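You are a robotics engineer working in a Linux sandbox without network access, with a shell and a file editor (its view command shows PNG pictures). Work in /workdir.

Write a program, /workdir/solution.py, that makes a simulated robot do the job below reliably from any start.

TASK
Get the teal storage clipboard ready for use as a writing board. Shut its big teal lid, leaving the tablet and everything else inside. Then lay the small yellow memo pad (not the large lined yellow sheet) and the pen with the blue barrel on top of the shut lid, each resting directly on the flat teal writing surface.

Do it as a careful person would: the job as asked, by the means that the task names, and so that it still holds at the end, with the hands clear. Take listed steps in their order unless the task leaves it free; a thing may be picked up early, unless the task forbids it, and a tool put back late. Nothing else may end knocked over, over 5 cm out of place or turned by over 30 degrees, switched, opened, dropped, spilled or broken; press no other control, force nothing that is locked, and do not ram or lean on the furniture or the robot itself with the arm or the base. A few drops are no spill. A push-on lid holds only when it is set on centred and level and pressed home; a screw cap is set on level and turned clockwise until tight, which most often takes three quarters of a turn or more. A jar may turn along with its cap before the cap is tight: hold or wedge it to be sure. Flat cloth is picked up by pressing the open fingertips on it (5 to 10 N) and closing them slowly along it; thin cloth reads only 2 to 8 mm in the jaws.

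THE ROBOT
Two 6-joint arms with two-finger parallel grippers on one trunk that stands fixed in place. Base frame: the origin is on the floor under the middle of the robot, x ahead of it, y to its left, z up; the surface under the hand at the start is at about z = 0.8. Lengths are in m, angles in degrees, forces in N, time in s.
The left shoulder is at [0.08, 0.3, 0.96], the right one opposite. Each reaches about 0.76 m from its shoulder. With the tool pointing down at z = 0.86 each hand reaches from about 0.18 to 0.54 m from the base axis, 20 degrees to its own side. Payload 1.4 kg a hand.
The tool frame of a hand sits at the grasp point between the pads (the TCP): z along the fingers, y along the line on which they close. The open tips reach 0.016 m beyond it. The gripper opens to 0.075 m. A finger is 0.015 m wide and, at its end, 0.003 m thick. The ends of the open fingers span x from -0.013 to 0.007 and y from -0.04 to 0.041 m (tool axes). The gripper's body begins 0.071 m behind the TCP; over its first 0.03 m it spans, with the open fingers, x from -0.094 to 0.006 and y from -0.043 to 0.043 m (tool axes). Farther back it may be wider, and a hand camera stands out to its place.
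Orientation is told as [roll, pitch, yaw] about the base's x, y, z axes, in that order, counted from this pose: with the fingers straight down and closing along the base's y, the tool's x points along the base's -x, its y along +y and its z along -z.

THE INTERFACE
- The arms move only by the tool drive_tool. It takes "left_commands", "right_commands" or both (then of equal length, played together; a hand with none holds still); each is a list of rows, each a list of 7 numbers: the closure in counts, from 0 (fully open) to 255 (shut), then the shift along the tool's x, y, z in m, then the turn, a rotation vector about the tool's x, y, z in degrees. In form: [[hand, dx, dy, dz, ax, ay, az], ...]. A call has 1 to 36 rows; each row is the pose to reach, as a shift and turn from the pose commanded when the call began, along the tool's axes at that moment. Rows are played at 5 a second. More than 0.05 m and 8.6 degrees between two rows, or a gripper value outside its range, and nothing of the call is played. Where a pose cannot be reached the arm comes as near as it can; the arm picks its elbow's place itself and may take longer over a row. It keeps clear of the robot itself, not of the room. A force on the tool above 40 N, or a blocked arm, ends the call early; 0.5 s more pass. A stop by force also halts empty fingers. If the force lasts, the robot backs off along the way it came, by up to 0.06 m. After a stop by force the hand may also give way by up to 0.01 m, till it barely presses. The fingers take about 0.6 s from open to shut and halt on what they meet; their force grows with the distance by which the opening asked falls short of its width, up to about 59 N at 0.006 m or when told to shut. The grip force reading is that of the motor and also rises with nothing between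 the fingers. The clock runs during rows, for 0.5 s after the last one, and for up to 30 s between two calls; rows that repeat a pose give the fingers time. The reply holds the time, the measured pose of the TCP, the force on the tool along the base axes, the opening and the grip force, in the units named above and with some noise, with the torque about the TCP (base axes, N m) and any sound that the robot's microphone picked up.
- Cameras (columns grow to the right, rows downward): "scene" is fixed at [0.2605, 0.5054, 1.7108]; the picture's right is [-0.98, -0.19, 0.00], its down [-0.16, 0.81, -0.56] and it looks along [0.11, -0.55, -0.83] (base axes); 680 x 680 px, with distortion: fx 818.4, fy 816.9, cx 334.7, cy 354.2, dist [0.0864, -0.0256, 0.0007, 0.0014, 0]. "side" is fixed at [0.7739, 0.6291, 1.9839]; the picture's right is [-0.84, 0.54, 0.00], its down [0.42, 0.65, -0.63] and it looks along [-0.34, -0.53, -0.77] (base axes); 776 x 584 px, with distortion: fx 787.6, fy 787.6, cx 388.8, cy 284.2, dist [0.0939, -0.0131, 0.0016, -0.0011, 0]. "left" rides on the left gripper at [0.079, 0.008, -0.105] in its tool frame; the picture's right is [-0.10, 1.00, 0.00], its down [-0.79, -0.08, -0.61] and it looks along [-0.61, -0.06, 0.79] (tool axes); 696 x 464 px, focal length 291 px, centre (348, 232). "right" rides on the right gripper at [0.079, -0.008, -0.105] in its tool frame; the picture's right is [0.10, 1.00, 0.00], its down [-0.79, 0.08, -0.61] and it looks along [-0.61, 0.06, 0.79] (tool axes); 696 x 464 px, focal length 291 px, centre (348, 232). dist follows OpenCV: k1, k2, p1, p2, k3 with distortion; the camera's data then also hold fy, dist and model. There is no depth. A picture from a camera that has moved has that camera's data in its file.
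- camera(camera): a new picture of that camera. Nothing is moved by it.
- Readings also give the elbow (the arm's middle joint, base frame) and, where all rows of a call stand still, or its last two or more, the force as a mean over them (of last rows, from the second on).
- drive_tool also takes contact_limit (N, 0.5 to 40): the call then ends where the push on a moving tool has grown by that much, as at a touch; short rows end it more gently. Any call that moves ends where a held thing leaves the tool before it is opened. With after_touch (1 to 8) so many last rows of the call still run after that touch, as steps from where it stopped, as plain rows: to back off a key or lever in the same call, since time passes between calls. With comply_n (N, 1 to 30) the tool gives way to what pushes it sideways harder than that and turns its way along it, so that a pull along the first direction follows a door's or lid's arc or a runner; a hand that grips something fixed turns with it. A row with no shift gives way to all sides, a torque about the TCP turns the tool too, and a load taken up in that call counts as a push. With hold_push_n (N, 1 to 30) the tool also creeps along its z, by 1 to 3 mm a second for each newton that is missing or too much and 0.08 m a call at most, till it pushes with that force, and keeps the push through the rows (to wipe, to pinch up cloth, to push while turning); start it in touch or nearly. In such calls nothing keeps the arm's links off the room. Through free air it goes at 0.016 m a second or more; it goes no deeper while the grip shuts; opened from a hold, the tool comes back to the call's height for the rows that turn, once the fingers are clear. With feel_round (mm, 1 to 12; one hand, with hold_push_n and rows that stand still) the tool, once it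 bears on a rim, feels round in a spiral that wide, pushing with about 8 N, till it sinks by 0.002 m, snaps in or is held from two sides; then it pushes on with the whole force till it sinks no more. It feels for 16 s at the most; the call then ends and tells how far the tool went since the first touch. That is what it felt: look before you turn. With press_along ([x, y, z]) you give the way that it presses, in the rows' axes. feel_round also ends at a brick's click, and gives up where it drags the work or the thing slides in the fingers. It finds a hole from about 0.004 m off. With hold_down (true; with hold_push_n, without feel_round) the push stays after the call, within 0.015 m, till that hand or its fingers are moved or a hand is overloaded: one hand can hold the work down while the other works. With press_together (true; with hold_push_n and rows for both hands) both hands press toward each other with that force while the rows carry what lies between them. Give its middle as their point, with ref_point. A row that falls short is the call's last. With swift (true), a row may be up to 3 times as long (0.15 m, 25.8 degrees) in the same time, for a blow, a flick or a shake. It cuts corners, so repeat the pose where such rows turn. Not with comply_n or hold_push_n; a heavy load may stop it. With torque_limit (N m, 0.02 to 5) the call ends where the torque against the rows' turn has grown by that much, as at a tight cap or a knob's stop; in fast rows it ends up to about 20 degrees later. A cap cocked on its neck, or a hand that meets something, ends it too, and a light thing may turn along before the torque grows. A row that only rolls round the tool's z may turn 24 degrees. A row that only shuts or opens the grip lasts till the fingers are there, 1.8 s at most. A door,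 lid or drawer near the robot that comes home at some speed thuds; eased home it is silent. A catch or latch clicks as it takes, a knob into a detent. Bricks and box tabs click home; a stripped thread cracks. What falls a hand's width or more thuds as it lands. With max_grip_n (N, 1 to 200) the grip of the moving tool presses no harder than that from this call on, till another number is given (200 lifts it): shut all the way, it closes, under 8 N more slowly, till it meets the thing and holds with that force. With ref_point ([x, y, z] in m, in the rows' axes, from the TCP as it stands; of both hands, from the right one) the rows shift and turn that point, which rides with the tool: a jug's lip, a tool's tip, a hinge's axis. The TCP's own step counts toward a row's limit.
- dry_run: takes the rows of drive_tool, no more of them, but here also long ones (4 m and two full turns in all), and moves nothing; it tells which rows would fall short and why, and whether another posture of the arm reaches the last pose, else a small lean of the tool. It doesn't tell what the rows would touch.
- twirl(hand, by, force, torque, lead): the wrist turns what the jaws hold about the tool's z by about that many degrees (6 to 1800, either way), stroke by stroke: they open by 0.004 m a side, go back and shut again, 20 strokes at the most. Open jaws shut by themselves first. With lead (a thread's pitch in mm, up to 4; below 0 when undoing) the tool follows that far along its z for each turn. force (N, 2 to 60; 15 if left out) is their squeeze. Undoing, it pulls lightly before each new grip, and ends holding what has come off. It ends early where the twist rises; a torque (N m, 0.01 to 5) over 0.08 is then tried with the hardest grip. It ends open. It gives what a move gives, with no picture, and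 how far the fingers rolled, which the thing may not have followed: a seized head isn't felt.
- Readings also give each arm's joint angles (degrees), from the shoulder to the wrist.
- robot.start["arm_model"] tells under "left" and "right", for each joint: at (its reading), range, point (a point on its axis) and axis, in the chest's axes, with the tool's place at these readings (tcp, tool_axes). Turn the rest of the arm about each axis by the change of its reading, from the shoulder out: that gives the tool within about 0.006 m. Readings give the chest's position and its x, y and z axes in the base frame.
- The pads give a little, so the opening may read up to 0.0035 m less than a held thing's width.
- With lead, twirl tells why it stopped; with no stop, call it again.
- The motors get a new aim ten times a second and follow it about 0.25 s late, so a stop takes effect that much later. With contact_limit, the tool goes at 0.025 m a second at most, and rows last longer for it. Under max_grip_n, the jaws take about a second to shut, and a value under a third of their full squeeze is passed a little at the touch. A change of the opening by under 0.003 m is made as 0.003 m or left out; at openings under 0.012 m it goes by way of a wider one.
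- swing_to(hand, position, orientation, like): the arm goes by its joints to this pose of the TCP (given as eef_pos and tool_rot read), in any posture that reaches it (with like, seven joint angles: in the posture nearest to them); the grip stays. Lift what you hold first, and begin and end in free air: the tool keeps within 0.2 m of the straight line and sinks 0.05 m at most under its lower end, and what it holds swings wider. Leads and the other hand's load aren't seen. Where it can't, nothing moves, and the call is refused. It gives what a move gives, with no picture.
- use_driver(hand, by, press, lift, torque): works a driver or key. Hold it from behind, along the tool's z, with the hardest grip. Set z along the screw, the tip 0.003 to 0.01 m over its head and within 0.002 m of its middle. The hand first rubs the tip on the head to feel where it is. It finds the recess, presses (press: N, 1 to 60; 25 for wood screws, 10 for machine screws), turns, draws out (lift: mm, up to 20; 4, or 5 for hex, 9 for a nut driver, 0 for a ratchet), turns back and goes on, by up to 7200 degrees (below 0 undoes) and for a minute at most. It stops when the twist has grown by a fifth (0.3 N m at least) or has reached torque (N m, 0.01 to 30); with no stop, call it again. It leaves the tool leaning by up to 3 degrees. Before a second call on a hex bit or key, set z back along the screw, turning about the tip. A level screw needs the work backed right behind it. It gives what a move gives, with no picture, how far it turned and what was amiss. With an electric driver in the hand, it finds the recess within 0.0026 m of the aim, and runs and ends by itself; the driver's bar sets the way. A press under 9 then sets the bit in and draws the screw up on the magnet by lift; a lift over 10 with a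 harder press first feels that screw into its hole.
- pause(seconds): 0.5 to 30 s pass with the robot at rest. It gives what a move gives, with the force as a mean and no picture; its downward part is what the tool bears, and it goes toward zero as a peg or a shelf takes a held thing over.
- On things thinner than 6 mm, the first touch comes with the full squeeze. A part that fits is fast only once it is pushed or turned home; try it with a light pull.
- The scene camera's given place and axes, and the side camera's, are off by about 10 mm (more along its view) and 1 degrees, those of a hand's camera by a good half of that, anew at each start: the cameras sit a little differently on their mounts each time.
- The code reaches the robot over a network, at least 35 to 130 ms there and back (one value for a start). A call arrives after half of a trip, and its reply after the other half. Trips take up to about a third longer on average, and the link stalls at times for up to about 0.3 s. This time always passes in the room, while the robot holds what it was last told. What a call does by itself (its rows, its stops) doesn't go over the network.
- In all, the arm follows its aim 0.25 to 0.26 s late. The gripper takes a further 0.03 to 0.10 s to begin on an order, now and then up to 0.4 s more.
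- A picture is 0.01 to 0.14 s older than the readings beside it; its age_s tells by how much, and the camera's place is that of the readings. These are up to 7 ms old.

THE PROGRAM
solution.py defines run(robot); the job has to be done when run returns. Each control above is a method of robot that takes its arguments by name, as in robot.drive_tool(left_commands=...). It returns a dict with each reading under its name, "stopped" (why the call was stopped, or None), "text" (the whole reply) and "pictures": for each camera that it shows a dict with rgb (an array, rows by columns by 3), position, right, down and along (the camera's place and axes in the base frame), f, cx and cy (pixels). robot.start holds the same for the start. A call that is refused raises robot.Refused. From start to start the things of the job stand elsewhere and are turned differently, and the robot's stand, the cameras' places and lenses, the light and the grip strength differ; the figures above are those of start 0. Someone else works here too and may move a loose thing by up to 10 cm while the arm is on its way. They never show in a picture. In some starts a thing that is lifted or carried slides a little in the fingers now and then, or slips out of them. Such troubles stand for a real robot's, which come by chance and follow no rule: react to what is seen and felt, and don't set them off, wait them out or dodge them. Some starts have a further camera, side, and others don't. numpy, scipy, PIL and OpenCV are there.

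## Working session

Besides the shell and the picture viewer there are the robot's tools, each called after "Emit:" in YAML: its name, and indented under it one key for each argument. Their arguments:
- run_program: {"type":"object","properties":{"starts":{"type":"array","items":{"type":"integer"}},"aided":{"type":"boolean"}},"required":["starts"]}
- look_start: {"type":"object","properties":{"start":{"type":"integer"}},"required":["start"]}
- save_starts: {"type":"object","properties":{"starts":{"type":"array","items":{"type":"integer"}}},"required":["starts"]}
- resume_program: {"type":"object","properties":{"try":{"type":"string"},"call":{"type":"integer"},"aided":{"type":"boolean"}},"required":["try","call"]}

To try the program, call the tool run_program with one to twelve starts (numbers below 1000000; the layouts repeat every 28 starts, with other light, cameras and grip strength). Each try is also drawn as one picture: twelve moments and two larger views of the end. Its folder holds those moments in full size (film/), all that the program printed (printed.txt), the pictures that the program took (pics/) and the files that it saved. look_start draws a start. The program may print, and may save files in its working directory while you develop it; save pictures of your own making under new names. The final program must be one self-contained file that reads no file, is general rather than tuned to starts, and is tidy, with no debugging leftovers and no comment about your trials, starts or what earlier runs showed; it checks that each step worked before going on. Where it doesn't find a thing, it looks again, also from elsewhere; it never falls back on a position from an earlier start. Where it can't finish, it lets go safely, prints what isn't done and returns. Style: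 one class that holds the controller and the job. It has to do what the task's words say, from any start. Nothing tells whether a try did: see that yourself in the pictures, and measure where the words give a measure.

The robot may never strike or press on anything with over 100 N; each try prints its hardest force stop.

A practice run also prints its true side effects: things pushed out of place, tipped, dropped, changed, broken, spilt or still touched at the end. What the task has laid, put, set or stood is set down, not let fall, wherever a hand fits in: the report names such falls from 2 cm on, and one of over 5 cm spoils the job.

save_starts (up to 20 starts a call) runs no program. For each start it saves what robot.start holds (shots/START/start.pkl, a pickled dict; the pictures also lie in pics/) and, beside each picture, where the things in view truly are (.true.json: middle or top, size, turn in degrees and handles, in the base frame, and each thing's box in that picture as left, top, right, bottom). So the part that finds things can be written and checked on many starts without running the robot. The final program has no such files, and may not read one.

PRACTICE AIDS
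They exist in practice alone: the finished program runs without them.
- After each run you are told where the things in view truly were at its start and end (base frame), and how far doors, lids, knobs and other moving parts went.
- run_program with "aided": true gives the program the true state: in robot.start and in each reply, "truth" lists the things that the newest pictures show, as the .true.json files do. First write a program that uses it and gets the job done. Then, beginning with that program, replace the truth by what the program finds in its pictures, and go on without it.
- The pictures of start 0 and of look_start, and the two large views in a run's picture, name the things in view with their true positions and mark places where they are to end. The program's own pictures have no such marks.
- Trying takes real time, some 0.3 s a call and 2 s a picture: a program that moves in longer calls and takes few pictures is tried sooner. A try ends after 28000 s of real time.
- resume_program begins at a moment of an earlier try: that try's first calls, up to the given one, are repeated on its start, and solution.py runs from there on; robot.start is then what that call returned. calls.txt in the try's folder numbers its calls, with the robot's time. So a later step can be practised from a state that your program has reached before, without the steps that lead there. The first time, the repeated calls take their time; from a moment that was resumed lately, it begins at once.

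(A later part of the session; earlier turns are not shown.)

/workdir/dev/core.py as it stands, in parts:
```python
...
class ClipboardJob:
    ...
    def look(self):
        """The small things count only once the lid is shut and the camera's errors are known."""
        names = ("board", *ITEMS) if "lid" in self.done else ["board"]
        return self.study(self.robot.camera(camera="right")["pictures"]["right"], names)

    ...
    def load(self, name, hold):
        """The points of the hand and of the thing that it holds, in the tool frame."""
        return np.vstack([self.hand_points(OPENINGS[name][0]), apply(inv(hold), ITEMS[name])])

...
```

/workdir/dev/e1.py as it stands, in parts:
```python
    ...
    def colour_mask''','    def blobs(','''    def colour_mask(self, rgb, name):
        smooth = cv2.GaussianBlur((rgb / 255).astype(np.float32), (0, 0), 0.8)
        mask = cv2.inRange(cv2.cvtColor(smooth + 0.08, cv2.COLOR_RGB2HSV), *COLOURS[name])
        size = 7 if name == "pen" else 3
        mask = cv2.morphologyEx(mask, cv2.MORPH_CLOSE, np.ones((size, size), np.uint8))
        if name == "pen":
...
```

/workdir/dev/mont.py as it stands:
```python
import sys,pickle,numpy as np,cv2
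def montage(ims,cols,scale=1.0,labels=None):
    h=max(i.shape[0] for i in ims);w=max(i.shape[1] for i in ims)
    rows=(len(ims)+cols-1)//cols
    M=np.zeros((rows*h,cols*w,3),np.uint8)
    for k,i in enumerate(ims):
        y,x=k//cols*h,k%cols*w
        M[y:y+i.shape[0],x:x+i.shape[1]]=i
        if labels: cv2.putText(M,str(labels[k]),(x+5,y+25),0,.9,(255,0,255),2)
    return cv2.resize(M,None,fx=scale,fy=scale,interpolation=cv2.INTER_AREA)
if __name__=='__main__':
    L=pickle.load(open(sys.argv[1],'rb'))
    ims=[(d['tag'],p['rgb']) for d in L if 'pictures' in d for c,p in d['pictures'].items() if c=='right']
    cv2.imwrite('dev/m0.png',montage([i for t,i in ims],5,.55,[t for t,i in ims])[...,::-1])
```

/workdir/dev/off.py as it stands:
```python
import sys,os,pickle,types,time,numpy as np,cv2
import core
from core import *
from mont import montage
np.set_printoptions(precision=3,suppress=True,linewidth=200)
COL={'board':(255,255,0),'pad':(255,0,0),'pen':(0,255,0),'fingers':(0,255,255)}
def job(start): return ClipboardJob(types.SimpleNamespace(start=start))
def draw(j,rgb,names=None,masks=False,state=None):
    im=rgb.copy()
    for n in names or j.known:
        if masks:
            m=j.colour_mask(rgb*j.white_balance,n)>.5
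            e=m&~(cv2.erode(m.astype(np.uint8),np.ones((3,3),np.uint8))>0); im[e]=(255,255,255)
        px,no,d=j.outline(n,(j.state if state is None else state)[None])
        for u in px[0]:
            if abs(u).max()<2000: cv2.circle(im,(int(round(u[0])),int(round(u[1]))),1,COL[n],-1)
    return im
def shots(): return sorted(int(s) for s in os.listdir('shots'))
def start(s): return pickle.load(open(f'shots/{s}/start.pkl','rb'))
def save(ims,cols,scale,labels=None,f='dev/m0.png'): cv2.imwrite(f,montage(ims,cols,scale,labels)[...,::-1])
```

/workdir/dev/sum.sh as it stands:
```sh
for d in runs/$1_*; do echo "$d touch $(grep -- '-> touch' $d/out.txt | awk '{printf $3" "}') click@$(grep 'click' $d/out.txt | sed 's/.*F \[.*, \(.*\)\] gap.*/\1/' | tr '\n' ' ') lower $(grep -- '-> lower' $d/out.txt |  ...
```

Emit:
run_program:
  starts: [172,175,177,179,168,169,171,174]

```text
start 172: the program ran to its end; ended at 168 s after 86 calls; force stops 0; side effects: none; picture: runs/021_start172/film.png
truly, at the start (base frame, m): teal clipboard lid middle [0.449, 0.182, 0.941], turned to 91.0 degrees (shut 0.0, open 110.0); memo pad middle [0.314, -0.199, 0.804], turned -79.0 degrees; teal clipboard writing board top [0.435, 0.184, 0.941], turned 89.0 degrees; blue ballpoint pen middle [0.627, -0.264, 0.805], turned -51.0 degrees; visit form middle [0.445, -0.442, 0.8], its own corners [[0.309, -0.329, 0.8], [0.302, -0.545, 0.801], [0.581, -0.555, 0.8], [0.588, -0.339, 0.8]], 100% lying open; teal clipboard clip middle [0.571, 0.185, 0.941], turned to -0.0 degrees (shut 0.0, open 50.0); blue pen button middle [0.583, -0.21, 0.805], slid to -0.0 (shut 0.0, open 0.005); teal clipboard latch middle [0.425, 0.171, 1.063], turned to -0.0 degrees (shut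 0.0, open 30.0); teal storage clipboard middle [0.421, 0.048, 0.814], turned -91.0 degrees; tablet middle [0.47, 0.048, 0.81], turned -90.0 degrees; tablet volume-down key middle [0.507, -0.044, 0.812], slid to -0.0 (shut 0.0, open 0.001); teal clipboard pen flap middle [0.258, 0.05, 0.825], turned to -0.0 degrees (shut 0.0, open 91.0); black ballpoint pen middle [0.27, 0.039, 0.808], turned -90.0 degrees; tablet volume-up key middle [0.529, -0.044, 0.812], slid to -0.0 (shut 0.0, open 0.001); memo pad middle [0.313, -0.009, 0.807], turned -91.0 degrees; tablet power key middle [0.567, -0.044, 0.812], slid to -0.0 (shut 0.0, open 0.001)
truly, at the end (base frame, m): teal clipboard lid middle [0.446, 0.047, 0.826], turned to -0.0 degrees (shut 0.0, open 110.0); memo pad middle [0.345, 0.024, 0.832], turned -94.0 degrees; teal clipboard writing board top [0.433, 0.047, 0.828], turned -91.0 degrees; blue ballpoint pen middle [0.464, 0.026, 0.833], turned -36.0 degrees; visit form middle [0.445, -0.442, 0.8], its own corners [[0.309, -0.329, 0.8], [0.302, -0.545, 0.801], [0.581, -0.555, 0.8], [0.588, -0.339, 0.8]], 100% lying open; lab request pad middle [0.425, 0.615, 0.805], turned -84.0 degrees; teal clipboard latch middle [0.421, -0.075, 0.812], turned to -0.0 degrees (shut 0.0, open 30.0); memo pad middle [0.313, -0.009, 0.807], turned -91.0 degrees; blue pen button middle [0.408, 0.066, 0.833], slid to -0.0 (shut 0.0, open 0.005); teal storage clipboard middle [0.421, 0.047, 0.814], turned -91.0 degrees; teal clipboard pen flap middle [0.258, 0.051, 0.825], turned to -0.0 degrees (shut 0.0, open 91.0); pen pot middle [0.715, 0.52, 0.849], turned -90.0 degrees; black ballpoint pen middle [0.27, 0.039, 0.808], turned -90.0 degrees; tablet middle [0.47, 0.048, 0.81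], turned -90.0 degrees; touch stylus middle [0.251, 0.029, 0.807], turned 88.0 degrees; rubber stamp middle [0.63, 0.685, 0.839], turned -82.0 degrees
truly, parts that move: teal clipboard lid turns from 0 (shut) to 110 (open) degrees: 91 at the start, -0 to 91 on the way, -0 at the end; teal clipboard clip turns from 0 (shut) to 50 (open) degrees: -0 at the start, -0 to -0 on the way, -0 at the end; blue pen button slides from 0 (shut) to 5 (open) mm: -0 at the start, -0 to -0 on the way, -0 at the end; teal clipboard latch turns from 0 (shut) to 30 (open) degrees: -0 at the start, -0 to 9 on the way, -0 at the end; tablet volume-down key slides from 0 (shut) to 1 (open) mm: -0 at the start, -0 to -0 on the way, -0 at the end; teal clipboard pen flap turns from 0 (shut) to 91 (open) degrees: -0 at the start, -0 to -0 on the way, -0 at the end; tablet volume-up key slides from 0 (shut) to 1 (open) mm: -0 at the start, -0 to -0 on the way, -0 at the end; tablet power key slides from 0 (shut) to 1 (open) mm: -0 at the start, -0 to -0 on the way, -0 at the end
The clipboard is ready.

start 175: the program ran to its end; ended at 150 s after 81 calls; force stops 0; side effects: none; picture: runs/021_start175/film.png
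truly, at the start (base frame, m): teal clipboard lid middle [0.449, 0.132, 0.941], turned to 91.0 degrees (shut 0.0, open 110.0); memo pad middle [0.325, -0.25, 0.804], turned 114.0 degrees; teal clipboard writing board top [0.435, 0.134, 0.941], turned 89.0 degrees; blue ballpoint pen middle [0.615, -0.344, 0.805], turned 72.0 degrees; visit form middle [0.445, -0.492, 0.8], its own corners [[0.309, -0.379, 0.8], [0.302, -0.595, 0.801], [0.581, -0.605, 0.8], [0.588, -0.389, 0.8]], 100% lying open; blue pen button middle [0.594, -0.41, 0.805], slid to -0.0 (shut 0.0, open 0.005); tablet volume-down key middle [0.507, -0.094, 0.812], slid to -0.0 (shut 0.0, open 0.001); teal clipboard clip middle [0.571, 0.135, 0.941], turned to -0.0 degrees (shut 0.0, open 50.0); teal clipboard latch middle [0.425, 0.121, 1.063], turned to -0.0 degrees (shut 0.0, open 30.0); tablet volume-up key middle [0.529, -0.094, 0.812], slid to -0.0 (shut 0.0, open 0.001); memo pad middle [0.313, -0.059, 0.807], turned -91.0 degrees; lab request pad middle [0.425, 0.565, 0.805], turned -84.0 degrees; teal storage clipboard middle [0.421, -0.002, 0.814], turned -91.0 degrees; tablet middle [0.47, -0.002, 0.81], turned -90.0 degrees; touch stylus middle [0.251, -0.021, 0.807], turned 88.0 degrees; black ballpoint pen middle [0.27, -0.011, 0.808], turned -90.0 degrees
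truly, at the end (base frame, m): teal clipboard lid middle [0.446, -0.003, 0.826], turned to -0.0 degrees (shut 0.0, open 110.0); memo pad middle [0.343, -0.023, 0.832], turned 84.0 degrees; teal clipboard writing board top [0.433, -0.003, 0.828], turned -91.0 degrees; blue ballpoint pen middle [0.427, -0.001, 0.833], turned 73.0 degrees; lab request pad middle [0.425, 0.565, 0.805], turned -84.0 degrees; teal clipboard latch middle [0.421, -0.124, 0.812], turned to -0.0 degrees (shut 0.0, open 30.0); visit form middle [0.445, -0.492, 0.8], its own corners [[0.309, -0.379, 0.8], [0.302, -0.595, 0.801], [0.581, -0.605, 0.8], [0.588, -0.389, 0.8]], 100% lying open; blue pen button middle [0.408, -0.068, 0.833], slid to -0.0 (shut 0.0, open 0.005); memo pad middle [0.313, -0.059, 0.807], turned -91.0 degrees; teal storage clipboard middle [0.421, -0.002, 0.814], turned -91.0 degrees; tablet middle [0.47, -0.002, 0.81], turned -90.0 degrees; touch stylus middle [0.251, -0.021, 0.807], turned 88.0 degrees; screen cloth middle [0.392, 0.74, 0.801], its own corners [[0.312, 0.815, 0.801], [0.319, 0.67, 0.801], [0.464, 0.67, 0.801], [0.457, 0.814, 0.801]], 100% lying open; black ballpoint pen middle [0.27, -0.01, 0.808], turned -90.0 degrees; teal clipboard pen flap middle [0.258, 0.001, 0.825], turned to -0.0 degrees (shut 0.0, open 91.0); teal clipboard clip middle [0.568, -0.005, 0.831], turned to -0.0 degrees (shut 0.0, open 50.0)
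truly, parts that move: teal clipboard lid turns from 0 (shut) to 110 (open) degrees: 91 at the start, -0 to 91 on the way, -0 at the end; blue pen button slides from 0 (shut) to 5 (open) mm: -0 at the start, -0 to -0 on the way, -0 at the end; tablet volume-down key slides from 0 (shut) to 1 (open) mm: -0 at the start, -0 to -0 on the way, -0 at the end; teal clipboard clip turns from 0 (shut) to 50 (open) degrees: -0 at the start, -0 to -0 on the way, -0 at the end; teal clipboard latch turns from 0 (shut) to 30 (open) degrees: -0 at the start, -0 to 9.6 on the way, -0 at the end; tablet volume-up key slides from 0 (shut) to 1 (open) mm: -0 at the start, -0 to -0 on the way, -0 at the end; teal clipboard pen flap turns from 0 (shut) to 91 (open) degrees: -0 at the start, -0 to -0 on the way, -0 at the end; ink pad lid turns from 0 (shut) to 115 (open) degrees: -0 at the start, -0 to -0 on the way, -0 at the end
The clipboard is ready.

start 177: the program ran to its end; ended at 151 s after 83 calls; force stops 0; side effects: none; picture: runs/021_start177/film.png
truly, at the start (base frame, m): teal clipboard lid middle [0.399, 0.132, 0.941], turned to 91.0 degrees (shut 0.0, open 110.0); memo pad middle [0.434, -0.267, 0.804], turned -74.0 degrees; teal clipboard writing board top [0.385, 0.134, 0.941], turned 89.0 degrees; blue ballpoint pen middle [0.618, -0.349, 0.805], turned -85.0 degrees; visit form middle [0.395, -0.492, 0.8], its own corners [[0.259, -0.379, 0.8], [0.252, -0.595, 0.801], [0.531, -0.605, 0.8], [0.538, -0.389, 0.8]], 100% lying open; teal clipboard clip middle [0.521, 0.135, 0.941], turned to -0.0 degrees (shut 0.0, open 50.0); tablet volume-down key middle [0.457, -0.094, 0.812], slid to -0.0 (shut 0.0, open 0.001); blue pen button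 middle [0.612, -0.279, 0.805], slid to -0.0 (shut 0.0, open 0.005); tablet volume-up key middle [0.479, -0.094, 0.812], slid to -0.0 (shut 0.0, open 0.001); tablet power key middle [0.517, -0.094, 0.812], slid to -0.0 (shut 0.0, open 0.001); teal clipboard latch middle [0.375, 0.121, 1.063], turned to -0.0 degrees (shut 0.0, open 30.0); lab request pad middle [0.375, 0.565, 0.805], turned -84.0 degrees; memo pad middle [0.263, -0.059, 0.807], turned -91.0 degrees; tablet middle [0.42, -0.002, 0.81], turned -90.0 degrees; teal storage clipboard middle [0.371, -0.002, 0.814], turned -91.0 degrees; pen pot middle [0.665, 0.47, 0.849], turned -90.0 degrees
truly, at the end (base frame, m): teal clipboard lid middle [0.396, -0.003, 0.826], turned to -0.0 degrees (shut 0.0, open 110.0); memo pad middle [0.299, 0.0, 0.832], turned -89.0 degrees; teal clipboard writing board top [0.383, -0.003, 0.828], turned -91.0 degrees; blue ballpoint pen middle [0.382, -0.016, 0.833], turned -85.0 degrees; lab request pad middle [0.375, 0.565, 0.805], turned -84.0 degrees; teal clipboard latch middle [0.371, -0.125, 0.812], turned to -0.0 degrees (shut 0.0, open 30.0); visit form middle [0.395, -0.492, 0.8], its own corners [[0.259, -0.379, 0.8], [0.252, -0.595, 0.801], [0.531, -0.605, 0.8], [0.538, -0.389, 0.8]], 100% lying open; pen pot middle [0.665, 0.47, 0.849], turned -90.0 degrees; rubber stamp middle [0.58, 0.635, 0.839], turned -82.0 degrees; teal storage clipboard middle [0.371, -0.002, 0.814], turned -91.0 degrees; teal clipboard clip middle [0.518, -0.005, 0.831], turned to -0.0 degrees (shut 0.0, open 50.0); blue pen button middle [0.375, 0.053, 0.833], slid to -0.0 (shut 0.0, open 0.005); screen cloth middle [0.342, 0.74, 0.801], its own corners [[0.262, 0.815, 0.801], [0.269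, 0.67, 0.801], [0.414, 0.67, 0.801], [0.407, 0.814, 0.801]], 100% lying open; touch stylus middle [0.201, -0.021, 0.807], turned 88.0 degrees; black ballpoint pen middle [0.22, -0.011, 0.808], turned -90.0 degrees; teal clipboard pen flap middle [0.207, 0.0, 0.825], turned to -0.0 degrees (shut 0.0, open 91.0)
truly, parts that move: teal clipboard lid turns from 0 (shut) to 110 (open) degrees: 91 at the start, -0 to 91 on the way, -0 at the end; teal clipboard clip turns from 0 (shut) to 50 (open) degrees: -0 at the start, -0 to -0 on the way, -0 at the end; tablet volume-down key slides from 0 (shut) to 1 (open) mm: -0 at the start, -0 to -0 on the way, -0 at the end; blue pen button slides from 0 (shut) to 5 (open) mm: -0 at the start, -0 to -0 on the way, -0 at the end; tablet volume-up key slides from 0 (shut) to 1 (open) mm: -0 at the start, -0 to -0 on the way, -0 at the end; tablet power key slides from 0 (shut) to 1 (open) mm: -0 at the start, -0 to -0 on the way, -0 at the end; teal clipboard latch turns from 0 (shut) to 30 (open) degrees: -0 at the start, -0 to 7.9 on the way, -0 at the end; ink pad lid turns from 0 (shut) to 115 (open) degrees: -0 at the start, -0 to -0 on the way, -0 at the end
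The clipboard is ready.

start 179: the program ran to its end; ended at 149 s after 83 calls; force stops 0; side effects: none; picture: runs/021_start179/film.png
truly, at the start (base frame, m): teal clipboard lid middle [0.449, 0.132, 0.941], turned to 91.0 degrees (shut 0.0, open 110.0); memo pad middle [0.319, -0.241, 0.804], turned 109.0 degrees; teal clipboard writing board top [0.435, 0.134, 0.941], turned 89.0 degrees; blue ballpoint pen middle [0.631, -0.271, 0.805], turned -110.0 degrees; visit form middle [0.445, -0.492, 0.8], its own corners [[0.309, -0.379, 0.8], [0.302, -0.595, 0.801], [0.581, -0.605, 0.8], [0.588, -0.389, 0.8]], 100% lying open; teal clipboard clip middle [0.571, 0.135, 0.941], turned to -0.0 degrees (shut 0.0, open 50.0); tablet volume-down key middle [0.507, -0.094, 0.812], slid to -0.0 (shut 0.0, open 0.001); teal clipboard latch middle [0.425, 0.121, 1.063], turned to -0.0 degrees (shut 0.0, open 30.0); tablet volume-up key middle [0.529, -0.094, 0.812], slid to -0.0 (shut 0.0, open 0.001); memo pad middle [0.313, -0.059, 0.807], turned -91.0 degrees; lab request pad middle [0.425, 0.565, 0.805], turned -84.0 degrees; tablet power key middle [0.567, -0.094, 0.812], slid to -0.0 (shut 0.0, open 0.001); blue pen button middle [0.654, -0.205, 0.805], slid to -0.0 (shut 0.0, open 0.005); teal storage clipboard middle [0.421, -0.002, 0.814], turned -91.0 degrees; tablet middle [0.47, -0.002, 0.81], turned -90.0 degrees; touch stylus middle [0.251, -0.021, 0.807], turned 88.0 degrees
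truly, at the end (base frame, m): teal clipboard lid middle [0.446, -0.003, 0.826], turned to -0.0 degrees (shut 0.0, open 110.0); memo pad middle [0.346, -0.043, 0.832], turned 94.0 degrees; teal clipboard writing board top [0.433, -0.003, 0.828], turned -91.0 degrees; blue ballpoint pen middle [0.439, -0.016, 0.833], turned -51.0 degrees; lab request pad middle [0.425, 0.565, 0.805], turned -84.0 degrees; teal clipboard latch middle [0.421, -0.124, 0.812], turned to -0.0 degrees (shut 0.0, open 30.0); visit form middle [0.445, -0.492, 0.8], its own corners [[0.309, -0.379, 0.8], [0.302, -0.595, 0.801], [0.581, -0.605, 0.8], [0.588, -0.389, 0.8]], 100% lying open; memo pad middle [0.312, -0.059, 0.807], turned -91.0 degrees; teal storage clipboard middle [0.421, -0.002, 0.814], turned -91.0 degrees; tablet middle [0.47, -0.002, 0.81], turned -90.0 degrees; touch stylus middle [0.251, -0.021, 0.807], turned 88.0 degrees; black ballpoint pen middle [0.27, -0.01, 0.808], turned -90.0 degrees; blue pen button middle [0.394, 0.037, 0.833], slid to -0.0 (shut 0.0, open 0.005); screen cloth middle [0.392, 0.74, 0.801], its own corners [[0.312, 0.815, 0.801], [0.319, 0.67, 0.801], [0.464, 0.67, 0.801], [0.457, 0.814, 0.801]], 100% lying open; teal clipboard pen flap middle [0.257, 0.001, 0.825], turned to -0.0 degrees (shut 0.0, open 91.0); pen pot middle [0.715, 0.47, 0.849], turned -90.0 degrees
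truly, parts that move: teal clipboard lid turns from 0 (shut) to 110 (open) degrees: 91 at the start, -0 to 91 on the way, -0 at the end; teal clipboard clip turns from 0 (shut) to 50 (open) degrees: -0 at the start, -0 to -0 on the way, -0 at the end; tablet volume-down key slides from 0 (shut) to 1 (open) mm: -0 at the start, -0 to -0 on the way, -0 at the end; teal clipboard latch turns from 0 (shut) to 30 (open) degrees: -0 at the start, -0 to 7.9 on the way, -0 at the end; tablet volume-up key slides from 0 (shut) to 1 (open) mm: -0 at the start, -0 to -0 on the way, -0 at the end; tablet power key slides from 0 (shut) to 1 (open) mm: -0 at the start, -0 to -0 on the way, -0 at the end; blue pen button slides from 0 (shut) to 5 (open) mm: -0 at the start, -0 to -0 on the way, -0 at the end; teal clipboard pen flap turns from 0 (shut) to 91 (open) degrees: -0 at the start, -0 to -0 on the way, -0 at the end
The clipboard is ready.

start 168: the program ran to its end; ended at 146 s after 81 calls; force stops 0; side effects: none; picture: runs/021_start168/film.png
truly, at the start (base frame, m): teal clipboard lid middle [0.399, 0.132, 0.941], turned to 91.0 degrees (shut 0.0, open 110.0); memo pad middle [0.422, -0.275, 0.804], turned 168.0 degrees; teal clipboard writing board top [0.385, 0.134, 0.941], turned 89.0 degrees; blue ballpoint pen middle [0.531, -0.188, 0.805], turned -12.0 degrees; blue pen button middle [0.463, -0.174, 0.805], slid to -0.0 (shut 0.0, open 0.005); visit form middle [0.395, -0.492, 0.8], its own corners [[0.259, -0.379, 0.8], [0.252, -0.595, 0.801], [0.531, -0.605, 0.8], [0.538, -0.389, 0.8]], 100% lying open; teal clipboard clip middle [0.521, 0.135, 0.941], turned to -0.0 degrees (shut 0.0, open 50.0); tablet volume-down key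 middle [0.457, -0.094, 0.812], slid to -0.0 (shut 0.0, open 0.001); tablet volume-up key middle [0.479, -0.094, 0.812], slid to -0.0 (shut 0.0, open 0.001); tablet power key middle [0.517, -0.094, 0.812], slid to -0.0 (shut 0.0, open 0.001); teal clipboard latch middle [0.375, 0.121, 1.063], turned to -0.0 degrees (shut 0.0, open 30.0); lab request pad middle [0.375, 0.565, 0.805], turned -84.0 degrees; memo pad middle [0.263, -0.059, 0.807], turned -91.0 degrees; tablet middle [0.42, -0.002, 0.81], turned -90.0 degrees; teal storage clipboard middle [0.371, -0.002, 0.814], turned -91.0 degrees; pen pot middle [0.665, 0.47, 0.849], turned -90.0 degrees
truly, at the end (base frame, m): teal clipboard lid middle [0.396, -0.003, 0.826], turned to -0.0 degrees (shut 0.0, open 110.0); memo pad middle [0.294, -0.001, 0.832], turned -86.0 degrees; teal clipboard writing board top [0.383, -0.003, 0.828], turned -91.0 degrees; blue ballpoint pen middle [0.401, -0.009, 0.833], turned -58.0 degrees; lab request pad middle [0.375, 0.565, 0.805], turned -84.0 degrees; teal clipboard latch middle [0.371, -0.124, 0.812], turned to -0.0 degrees (shut 0.0, open 30.0); visit form middle [0.395, -0.492, 0.8], its own corners [[0.259, -0.379, 0.8], [0.252, -0.595, 0.801], [0.531, -0.605, 0.8], [0.538, -0.389, 0.8]], 100% lying open; memo pad middle [0.263, -0.059, 0.807], turned -91.0 degrees; pen pot middle [0.665, 0.47, 0.849], turned -90.0 degrees; tablet middle [0.42, -0.002, 0.81], turned -90.0 degrees; rubber stamp middle [0.58, 0.635, 0.839], turned -82.0 degrees; teal storage clipboard middle [0.371, -0.002, 0.814], turned -91.0 degrees; teal clipboard clip middle [0.518, -0.005, 0.831], turned to -0.0 degrees (shut 0.0, open 50.0); blue pen button middle [0.363, 0.049, 0.833], slid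 to -0.0 (shut 0.0, open 0.005); touch stylus middle [0.201, -0.021, 0.807], turned 88.0 degrees; black pen button middle [0.219, 0.059, 0.808], slid to -0.0 (shut 0.0, open 0.005)
truly, parts that move: teal clipboard lid turns from 0 (shut) to 110 (open) degrees: 91 at the start, -0 to 91 on the way, -0 at the end; blue pen button slides from 0 (shut) to 5 (open) mm: -0 at the start, -0 to -0 on the way, -0 at the end; teal clipboard clip turns from 0 (shut) to 50 (open) degrees: -0 at the start, -0 to -0 on the way, -0 at the end; tablet volume-down key slides from 0 (shut) to 1 (open) mm: -0 at the start, -0 to -0 on the way, -0 at the end; tablet volume-up key slides from 0 (shut) to 1 (open) mm: -0 at the start, -0 to -0 on the way, -0 at the end; tablet power key slides from 0 (shut) to 1 (open) mm: -0 at the start, -0 to -0 on the way, -0 at the end; teal clipboard latch turns from 0 (shut) to 30 (open) degrees: -0 at the start, -0 to 8.2 on the way, -0 at the end; teal clipboard pen flap turns from 0 (shut) to 91 (open) degrees: -0 at the start, -0 to -0 on the way, -0 at the end
The clipboard is ready.

start 169: the program ran to its end; ended at 152 s after 84 calls; force stops 0; side effects: none; picture: runs/021_start169/film.png
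truly, at the start (base frame, m): teal clipboard lid middle [0.499, 0.132, 0.941], turned to 91.0 degrees (shut 0.0, open 110.0); memo pad middle [0.554, -0.192, 0.804], turned -174.0 degrees; teal clipboard writing board top [0.485, 0.134, 0.941], turned 89.0 degrees; blue ballpoint pen middle [0.555, -0.355, 0.805], turned -6.0 degrees; blue pen button middle [0.486, -0.349, 0.805], slid to -0.0 (shut 0.0, open 0.005); visit form middle [0.495, -0.492, 0.8], its own corners [[0.359, -0.379, 0.8], [0.352, -0.595, 0.801], [0.631, -0.605, 0.8], [0.638, -0.389, 0.8]], 100% lying open; memo pad middle [0.363, -0.059, 0.807], turned -91.0 degrees; teal clipboard latch middle [0.475, 0.121, 1.063], turned to -0.0 degrees (shut 0.0, open 30.0); tablet volume-down key middle [0.557, -0.094, 0.812], slid to -0.0 (shut 0.0, open 0.001); tablet volume-up key middle [0.579, -0.094, 0.812], slid to -0.0 (shut 0.0, open 0.001); teal clipboard clip middle [0.621, 0.135, 0.941], turned to -0.0 degrees (shut 0.0, open 50.0); lab request pad middle [0.475, 0.565, 0.805], turned -84.0 degrees; touch stylus middle [0.301, -0.021, 0.807], turned 88.0 degrees; tablet power key middle [0.617, -0.094, 0.812], slid to -0.0 (shut 0.0, open 0.001); black ballpoint pen middle [0.32, -0.011, 0.808], turned -90.0 degrees; teal storage clipboard middle [0.471, -0.002, 0.814], turned -91.0 degrees
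truly, at the end (base frame, m): teal clipboard lid middle [0.496, -0.003, 0.826], turned to -0.0 degrees (shut 0.0, open 110.0); memo pad middle [0.395, -0.01, 0.832], turned -98.0 degrees; teal clipboard writing board top [0.483, -0.003, 0.828], turned -91.0 degrees; blue ballpoint pen middle [0.499, -0.007, 0.833], turned 55.0 degrees; lab request pad middle [0.475, 0.565, 0.805], turned -84.0 degrees; teal clipboard latch middle [0.471, -0.124, 0.812], turned to -0.0 degrees (shut 0.0, open 30.0); blue pen button middle [0.46, -0.064, 0.833], slid to -0.0 (shut 0.0, open 0.005); visit form middle [0.495, -0.492, 0.8], its own corners [[0.359, -0.379, 0.8], [0.352, -0.595, 0.801], [0.631, -0.605, 0.8], [0.638, -0.389, 0.8]], 100% lying open; memo pad middle [0.363, -0.059, 0.807], turned -91.0 degrees; touch stylus middle [0.301, -0.021, 0.807], turned 88.0 degrees; teal clipboard pen flap middle [0.308, 0.001, 0.825], turned to -0.0 degrees (shut 0.0, open 91.0); black ballpoint pen middle [0.32, -0.01, 0.808], turned -90.0 degrees; teal storage clipboard middle [0.471, -0.002, 0.814], turned -91.0 degrees; tablet middle [0.52, -0.002, 0.81], turned -90.0 degrees; screen cloth middle [0.442, 0.74, 0.801], its own corners [[0.362, 0.815, 0.801], [0.369, 0.67, 0.801], [0.514, 0.67, 0.801], [0.507, 0.814, 0.801]], 100% lying open; teal clipboard clip middle [0.618, -0.005, 0.831], turned to -0.0 degrees (shut 0.0, open 50.0)
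truly, parts that move: teal clipboard lid turns from 0 (shut) to 110 (open) degrees: 91 at the start, -0 to 91 on the way, -0 at the end; blue pen button slides from 0 (shut) to 5 (open) mm: -0 at the start, -0 to -0 on the way, -0 at the end; teal clipboard latch turns from 0 (shut) to 30 (open) degrees: -0 at the start, -0 to 8.7 on the way, -0 at the end; tablet volume-down key slides from 0 (shut) to 1 (open) mm: -0 at the start, -0 to -0 on the way, -0 at the end; tablet volume-up key slides from 0 (shut) to 1 (open) mm: -0 at the start, -0 to -0 on the way, -0 at the end; teal clipboard clip turns from 0 (shut) to 50 (open) degrees: -0 at the start, -0 to -0 on the way, -0 at the end; tablet power key slides from 0 (shut) to 1 (open) mm: -0 at the start, -0 to -0 on the way, -0 at the end; teal clipboard pen flap turns from 0 (shut) to 91 (open) degrees: -0 at the start, -0 to -0 on the way, -0 at the end
The clipboard is ready.

start 171: the program ran to its end; ended at 147 s after 79 calls; force stops 0; side effects: none; picture: runs/021_start171/film.png
truly, at the start (base frame, m): teal clipboard lid middle [0.399, 0.182, 0.941], turned to 91.0 degrees (shut 0.0, open 110.0); memo pad middle [0.345, -0.153, 0.804], turned -34.0 degrees; teal clipboard writing board top [0.385, 0.184, 0.941], turned 89.0 degrees; blue ballpoint pen middle [0.533, -0.17, 0.805], turned 105.0 degrees; visit form middle [0.395, -0.442, 0.8], its own corners [[0.259, -0.329, 0.8], [0.252, -0.545, 0.801], [0.531, -0.555, 0.8], [0.538, -0.339, 0.8]], 100% lying open; teal clipboard clip middle [0.521, 0.185, 0.941], turned to -0.0 degrees (shut 0.0, open 50.0); blue pen button middle [0.552, -0.237, 0.805], slid to -0.0 (shut 0.0, open 0.005); teal clipboard latch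 middle [0.375, 0.171, 1.063], turned to -0.0 degrees (shut 0.0, open 30.0); tablet middle [0.42, 0.048, 0.81], turned -90.0 degrees; teal storage clipboard middle [0.371, 0.048, 0.814], turned -91.0 degrees; tablet volume-down key middle [0.457, -0.044, 0.812], slid to -0.0 (shut 0.0, open 0.001); tablet volume-up key middle [0.479, -0.044, 0.812], slid to -0.0 (shut 0.0, open 0.001); tablet power key middle [0.517, -0.044, 0.812], slid to -0.0 (shut 0.0, open 0.001); teal clipboard pen flap middle [0.208, 0.05, 0.825], turned to -0.0 degrees (shut 0.0, open 91.0); lab request pad middle [0.375, 0.615, 0.805], turned -84.0 degrees; black ballpoint pen middle [0.22, 0.039, 0.808], turned -90.0 degrees
truly, at the end (base frame, m): teal clipboard lid middle [0.396, 0.047, 0.826], turned to -0.0 degrees (shut 0.0, open 110.0); memo pad middle [0.294, 0.003, 0.832], turned 86.0 degrees; teal clipboard writing board top [0.383, 0.047, 0.828], turned -91.0 degrees; blue ballpoint pen middle [0.391, 0.043, 0.833], turned 136.0 degrees; visit form middle [0.395, -0.442, 0.8], its own corners [[0.259, -0.329, 0.8], [0.252, -0.545, 0.801], [0.531, -0.555, 0.8], [0.538, -0.339, 0.8]], 100% lying open; lab request pad middle [0.375, 0.615, 0.805], turned -84.0 degrees; teal clipboard latch middle [0.371, -0.075, 0.812], turned to -0.0 degrees (shut 0.0, open 30.0); blue pen button middle [0.442, -0.005, 0.833], slid to -0.0 (shut 0.0, open 0.005); pen pot middle [0.665, 0.52, 0.849], turned -90.0 degrees; memo pad middle [0.263, -0.009, 0.807], turned -91.0 degrees; teal storage clipboard middle [0.371, 0.047, 0.814], turned -91.0 degrees; tablet middle [0.42, 0.048, 0.81], turned -90.0 degrees; teal clipboard pen flap middle [0.207, 0.05, 0.825], turned to -0.0 degrees (shut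 0.0, open 91.0); teal clipboard clip middle [0.518, 0.045, 0.831], turned to -0.0 degrees (shut 0.0, open 50.0); black ballpoint pen middle [0.22, 0.039, 0.808], turned -90.0 degrees; screen cloth middle [0.342, 0.79, 0.801], its own corners [[0.262, 0.865, 0.801], [0.269, 0.72, 0.801], [0.414, 0.72, 0.801], [0.407, 0.864, 0.801]], 100% lying open
truly, parts that move: teal clipboard lid turns from 0 (shut) to 110 (open) degrees: 91 at the start, -0 to 91 on the way, -0 at the end; teal clipboard clip turns from 0 (shut) to 50 (open) degrees: -0 at the start, -0 to -0 on the way, -0 at the end; blue pen button slides from 0 (shut) to 5 (open) mm: -0 at the start, -0 to -0 on the way, -0 at the end; teal clipboard latch turns from 0 (shut) to 30 (open) degrees: -0 at the start, -0 to 8.2 on the way, -0 at the end; tablet volume-down key slides from 0 (shut) to 1 (open) mm: -0 at the start, -0 to -0 on the way, -0 at the end; tablet volume-up key slides from 0 (shut) to 1 (open) mm: -0 at the start, -0 to -0 on the way, -0 at the end; tablet power key slides from 0 (shut) to 1 (open) mm: -0 at the start, -0 to -0 on the way, -0 at the end; teal clipboard pen flap turns from 0 (shut) to 91 (open) degrees: -0 at the start, -0 to -0 on the way, -0 at the end
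The clipboard is ready.

start 174: the program ran to its end; ended at 174 s after 96 calls; force stops 0; side effects: none; picture: runs/021_start174/film.png
truly, at the start (base frame, m): teal clipboard lid middle [0.399, 0.132, 0.941], turned to 91.0 degrees (shut 0.0, open 110.0); memo pad middle [0.453, -0.247, 0.804], turned -69.0 degrees; teal clipboard writing board top [0.385, 0.134, 0.941], turned 89.0 degrees; blue ballpoint pen middle [0.606, -0.275, 0.805], turned -19.0 degrees; blue pen button middle [0.54, -0.253, 0.805], slid to -0.0 (shut 0.0, open 0.005); teal clipboard clip middle [0.521, 0.135, 0.941], turned to -0.0 degrees (shut 0.0, open 50.0); visit form middle [0.395, -0.492, 0.8], its own corners [[0.259, -0.379, 0.8], [0.252, -0.595, 0.801], [0.531, -0.605, 0.8], [0.538, -0.389, 0.8]], 100% lying open; tablet volume-down key middle [0.457, -0.094, 0.812], slid to -0.0 (shut 0.0, open 0.001); tablet volume-up key middle [0.479, -0.094, 0.812], slid to -0.0 (shut 0.0, open 0.001); tablet power key middle [0.517, -0.094, 0.812], slid to -0.0 (shut 0.0, open 0.001); teal clipboard latch middle [0.375, 0.121, 1.063], turned to -0.0 degrees (shut 0.0, open 30.0); lab request pad middle [0.375, 0.565, 0.805], turned -84.0 degrees; memo pad middle [0.263, -0.059, 0.807], turned -91.0 degrees; tablet middle [0.42, -0.002, 0.81], turned -90.0 degrees; teal storage clipboard middle [0.371, -0.002, 0.814], turned -91.0 degrees; pen pot middle [0.665, 0.47, 0.849], turned -90.0 degrees
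truly, at the end (base frame, m): teal clipboard lid middle [0.396, -0.003, 0.826], turned to -0.0 degrees (shut 0.0, open 110.0); memo pad middle [0.329, -0.059, 0.832], turned -81.0 degrees; teal clipboard writing board top [0.383, -0.003, 0.828], turned -91.0 degrees; blue ballpoint pen middle [0.396, -0.005, 0.833], turned -49.0 degrees; lab request pad middle [0.375, 0.565, 0.805], turned -84.0 degrees; teal clipboard latch middle [0.371, -0.124, 0.812], turned to -0.0 degrees (shut 0.0, open 30.0); visit form middle [0.395, -0.492, 0.8], its own corners [[0.259, -0.379, 0.8], [0.252, -0.595, 0.801], [0.531, -0.605, 0.8], [0.538, -0.389, 0.8]], 100% lying open; memo pad middle [0.263, -0.059, 0.807], turned -91.0 degrees; pen pot middle [0.665, 0.47, 0.849], turned -90.0 degrees; rubber stamp middle [0.58, 0.635, 0.839], turned -82.0 degrees; tablet middle [0.42, -0.002, 0.81], turned -90.0 degrees; teal storage clipboard middle [0.371, -0.002, 0.814], turned -91.0 degrees; teal clipboard clip middle [0.518, -0.005, 0.831], turned to -0.0 degrees (shut 0.0, open 50.0); blue pen button middle [0.35, 0.047, 0.833], slid to -0.0 (shut 0.0, open 0.005); screen cloth middle [0.342, 0.74, 0.801], its own corners [[0.262, 0.815, 0.801], [0.269, 0.67, 0.801], [0.414, 0.67, 0.801], [0.407, 0.814, 0.801]], 100% lying open; touch stylus middle [0.201, -0.021, 0.807], turned 88.0 degrees
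truly, parts that move: teal clipboard lid turns from 0 (shut) to 110 (open) degrees: 91 at the start, -0 to 91 on the way, -0 at the end; blue pen button slides from 0 (shut) to 5 (open) mm: -0 at the start, -0 to -0 on the way, -0 at the end; teal clipboard clip turns from 0 (shut) to 50 (open) degrees: -0 at the start, -0 to -0 on the way, -0 at the end; tablet volume-down key slides from 0 (shut) to 1 (open) mm: -0 at the start, -0 to -0 on the way, -0 at the end; tablet volume-up key slides from 0 (shut) to 1 (open) mm: -0 at the start, -0 to -0 on the way, -0 at the end; tablet power key slides from 0 (shut) to 1 (open) mm: -0 at the start, -0 to -0 on the way, -0 at the end; teal clipboard latch turns from 0 (shut) to 30 (open) degrees: -0 at the start, -0 to 8.6 on the way, -0 at the end; teal clipboard pen flap turns from 0 (shut) to 91 (open) degrees: -0 at the start, -0 to -0 on the way, -0 at the end
The clipboard is ready.
```

```bash
cd /workdir && sh dev/sum.sh 021 | cut -c1-260; grep -h " look" runs/021_*/out.txt | grep -o "p[ae] [0-9.]*/0.[0-7][0-9]" | sort | uniq -c | sort -k3 | tr '\n' ';' | tr -s ' '
```

```text
runs/021_start168 touch 0.8466 0.8433  click@6.7  lower -0.0001 0.0073 0.0016 0.0023  pick True True  rake 0 stay 0 looks 15 
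runs/021_start169 touch 0.8471 0.8437  click@6.0  lower 0.0006 0.0013 0.0017 0.0011  pick True True  rake 0 stay 0 looks 15 
runs/021_start171 touch 0.8478 0.8437  click@9.7  lower -0.0010 0.0021 0.0020 0.0017  pick True True  rake 0 stay 0 looks 15 
runs/021_start172 touch 0.8466 0.8433  click@7.1  lower -0.0043 0.0057 0.0023 -0.0020  pick True True  rake 0 stay 0 looks 16 
runs/021_start174 touch 0.8473 0.8435  click@6.8  lower -0.0012 -0.0019 0.0038 -0.0017  pick True True True  rake 0 stay 2 looks 20 gap 0.0414 stopped in row 6 (right hand): the held thing left the tool; the commanded pose is now the measured one 
gap 0.0278 stopped in row 23 (right hand): the held thing left the tool; the commanded pose is now the measured one 
runs/021_start175 touch 0.8474 0.8444  click@6.9  lower -0.0013 0.0010 0.0054 -0.0004  pick True True  rake 0 stay 0 looks 15 
runs/021_start177 touch 0.8478 0.8441  click@10.7  lower -0.0011 0.0006 0.0033 -0.0012  pick True True  rake 0 stay 0 looks 15 
runs/021_start179 touch 0.8487 0.8446  click@9.3  lower -0.0002 0.0021 0.0084 -0.0026  pick True True  rake 0 stay 0 looks 15 
 1 pa 0.23/0.74; 1 pa 0.26/0.46; 1 pa 0.50/0.42; 1 pa 0.58/0.55; 1 pa 0.59/0.44; 1 pa 0.60/0.55; 1 pa 0.72/0.40; 1 pa 1.00/0.29; 1 pa 1.00/0.37; 1 pa 1.00/0.53; 1 pa 1.00/0.62;
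```

View /workdir/runs/021_start174/film.png

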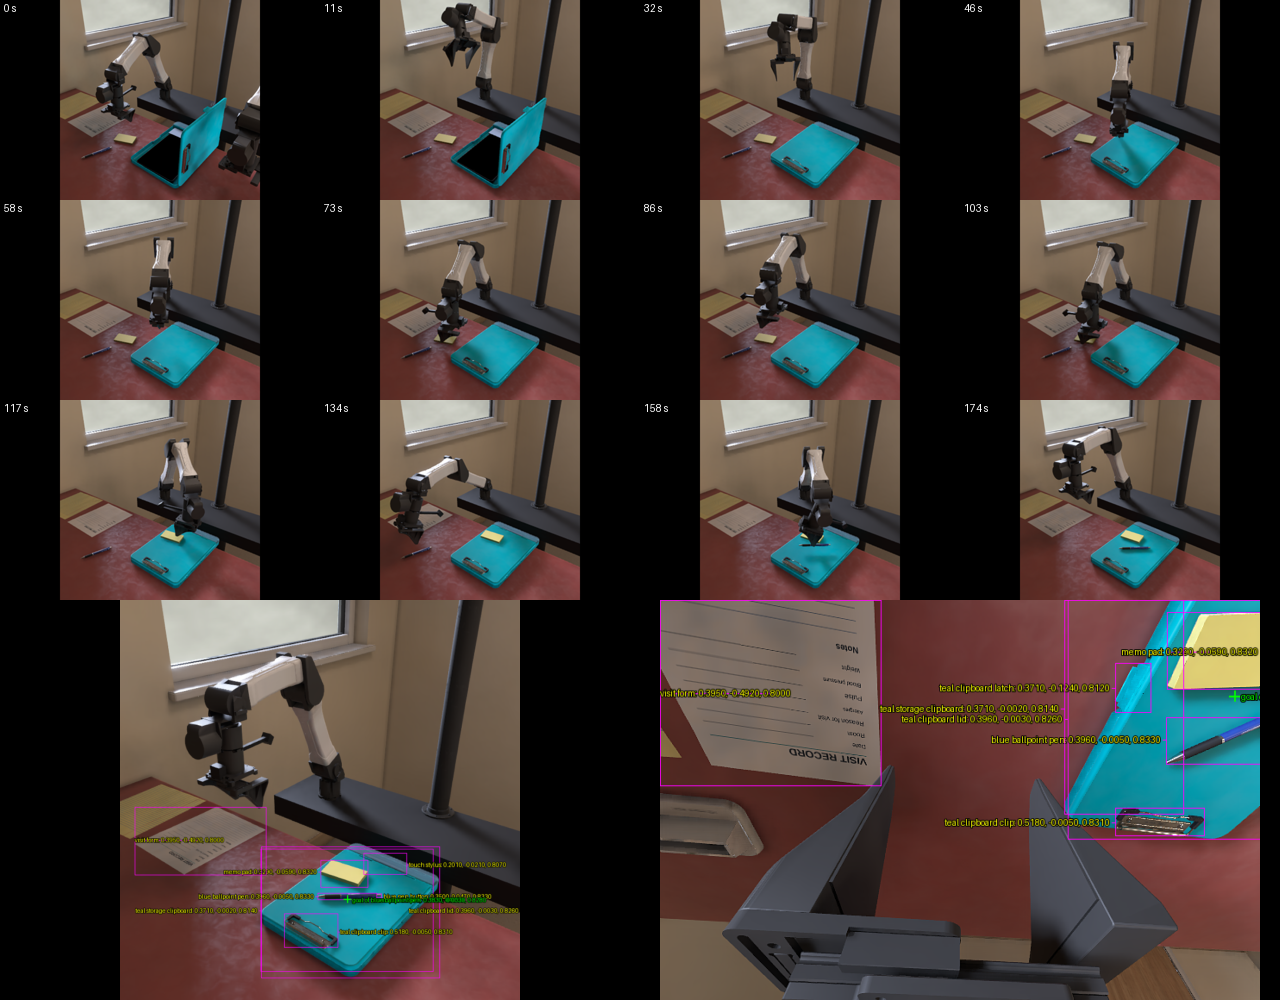

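```bash
cd /workdir && cat > dev/fp.py <<'EOF'
from off import *
import glob,re
ims=[];lab=[]
for d in sorted(glob.glob('runs/01[789]*')+glob.glob('runs/02*')):
    best=None
    for l in open(d+'/out.txt'):
        m=re.search(r'#(\d+) look(.*)\|.*pa ([\d.]+)/([\d.]+)',l)
        if m and 'pad' not in m[2] and float(m[3])>.6 and float(m[4])>.6 and (not best or float(m[4])>best[1]): best=int(m[1]),float(m[4])
    if best:
        L=pickle.load(open(d+'/log.pkl','rb'));j=job(L[0][2]);rgb=L[best[0]][2]['pictures']['right']['rgb'];im=rgb.copy()
        im[j.colour_mask(rgb*j.white_balance,'pad in glare')>.5]=(0,255,255)
        im[j.colour_mask(rgb*j.white_balance,'pad')>.5]=(0,255,0);ims.append(im);lab.append('%s %d %.2f'%(d[5:],*best))
print(lab);save(ims,3,.7,lab)
EOF
python3 dev/fp.py
```

```text
['018_start116 66 0.71', '019_start123 405 0.66', '019_start147 182 0.66', '020_start148 368 0.66', '021_start179 31 0.62']
```

View /workdir/dev/m0.png

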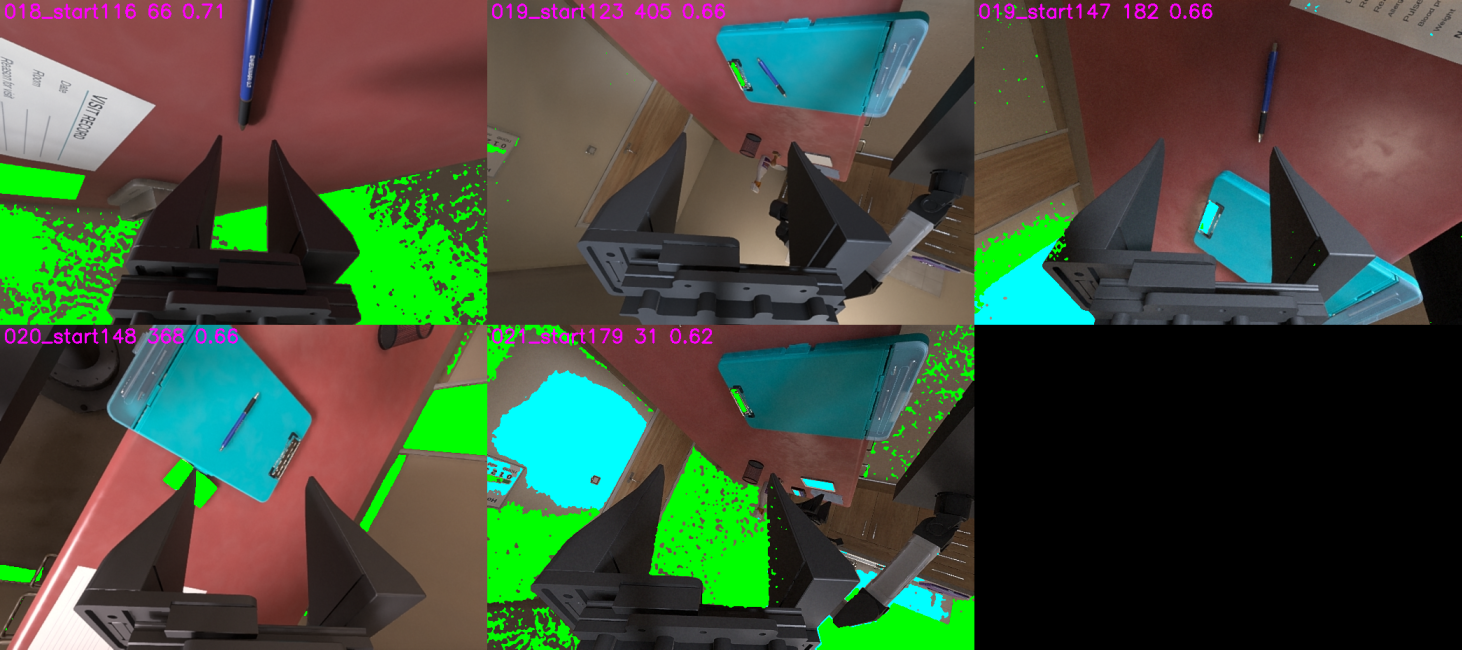

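```bash
cd /workdir && python3 - <<'EOF'
import glob,re,numpy as np
for nm in ('pad','pen','board'):
    v=[]
    for d in sorted(glob.glob('runs/019*')+glob.glob('runs/02*')+(glob.glob('runs/01[678]*') if nm!='pen' else [])):
        for l in open(d+'/out.txt'):
            m=re.search(r'#(\d+) look(.*)\|.*'+nm[:2]+r' ([\d.]+)/([\d.]+)',l)
            if m and nm in m[2]: v.append((float(m[4]),d[5:],m[1],m[3]))
    print(nm,len(v),np.histogram([x[0] for x in v],[0,.7,.75,.8,.85,.9,.95,1.01])[0],sorted(v)[:7])
EOF
```

```text
pad 571 [  0   2   0  15  26 105 423] [(0.72, '016_start122', '184', '0.69'), (0.73, '019_start123', '172', '0.36'), (0.8, '020_start148', '177', '1.00'), (0.8, '021_start169', '83', '1.00'), (0.81, '016_start122', '445', '0.57'), (0.81, '019_start147', '669', '0.67'), (0.81, '020_start148', '57', '1.00')]
pen 363 [  0   3   7  30  40  89 194] [(0.71, '019_start147', '504', '1.00'), (0.73, '019_start123', '197', '1.00'), (0.74, '019_start123', '614', '1.00'), (0.77, '019_start123', '719', '0.53'), (0.78, '019_start147', '320', '0.84'), (0.79, '019_start123', '195', '1.00'), (0.79, '019_start123', '199', '0.87')]
board 651 [  0   3   2  11  18  83 534] [(0.7, '020_start148', '378', '0.21'), (0.71, '020_start145', '270', '0.44'), (0.72, '020_start145', '265', '0.58'), (0.76, '021_start179', '63', '0.26'), (0.78, '020_start145', '268', '0.47'), (0.8, '020_start148', '269', '0.36'), (0.8, '020_start148', '274', '0.26')]
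```

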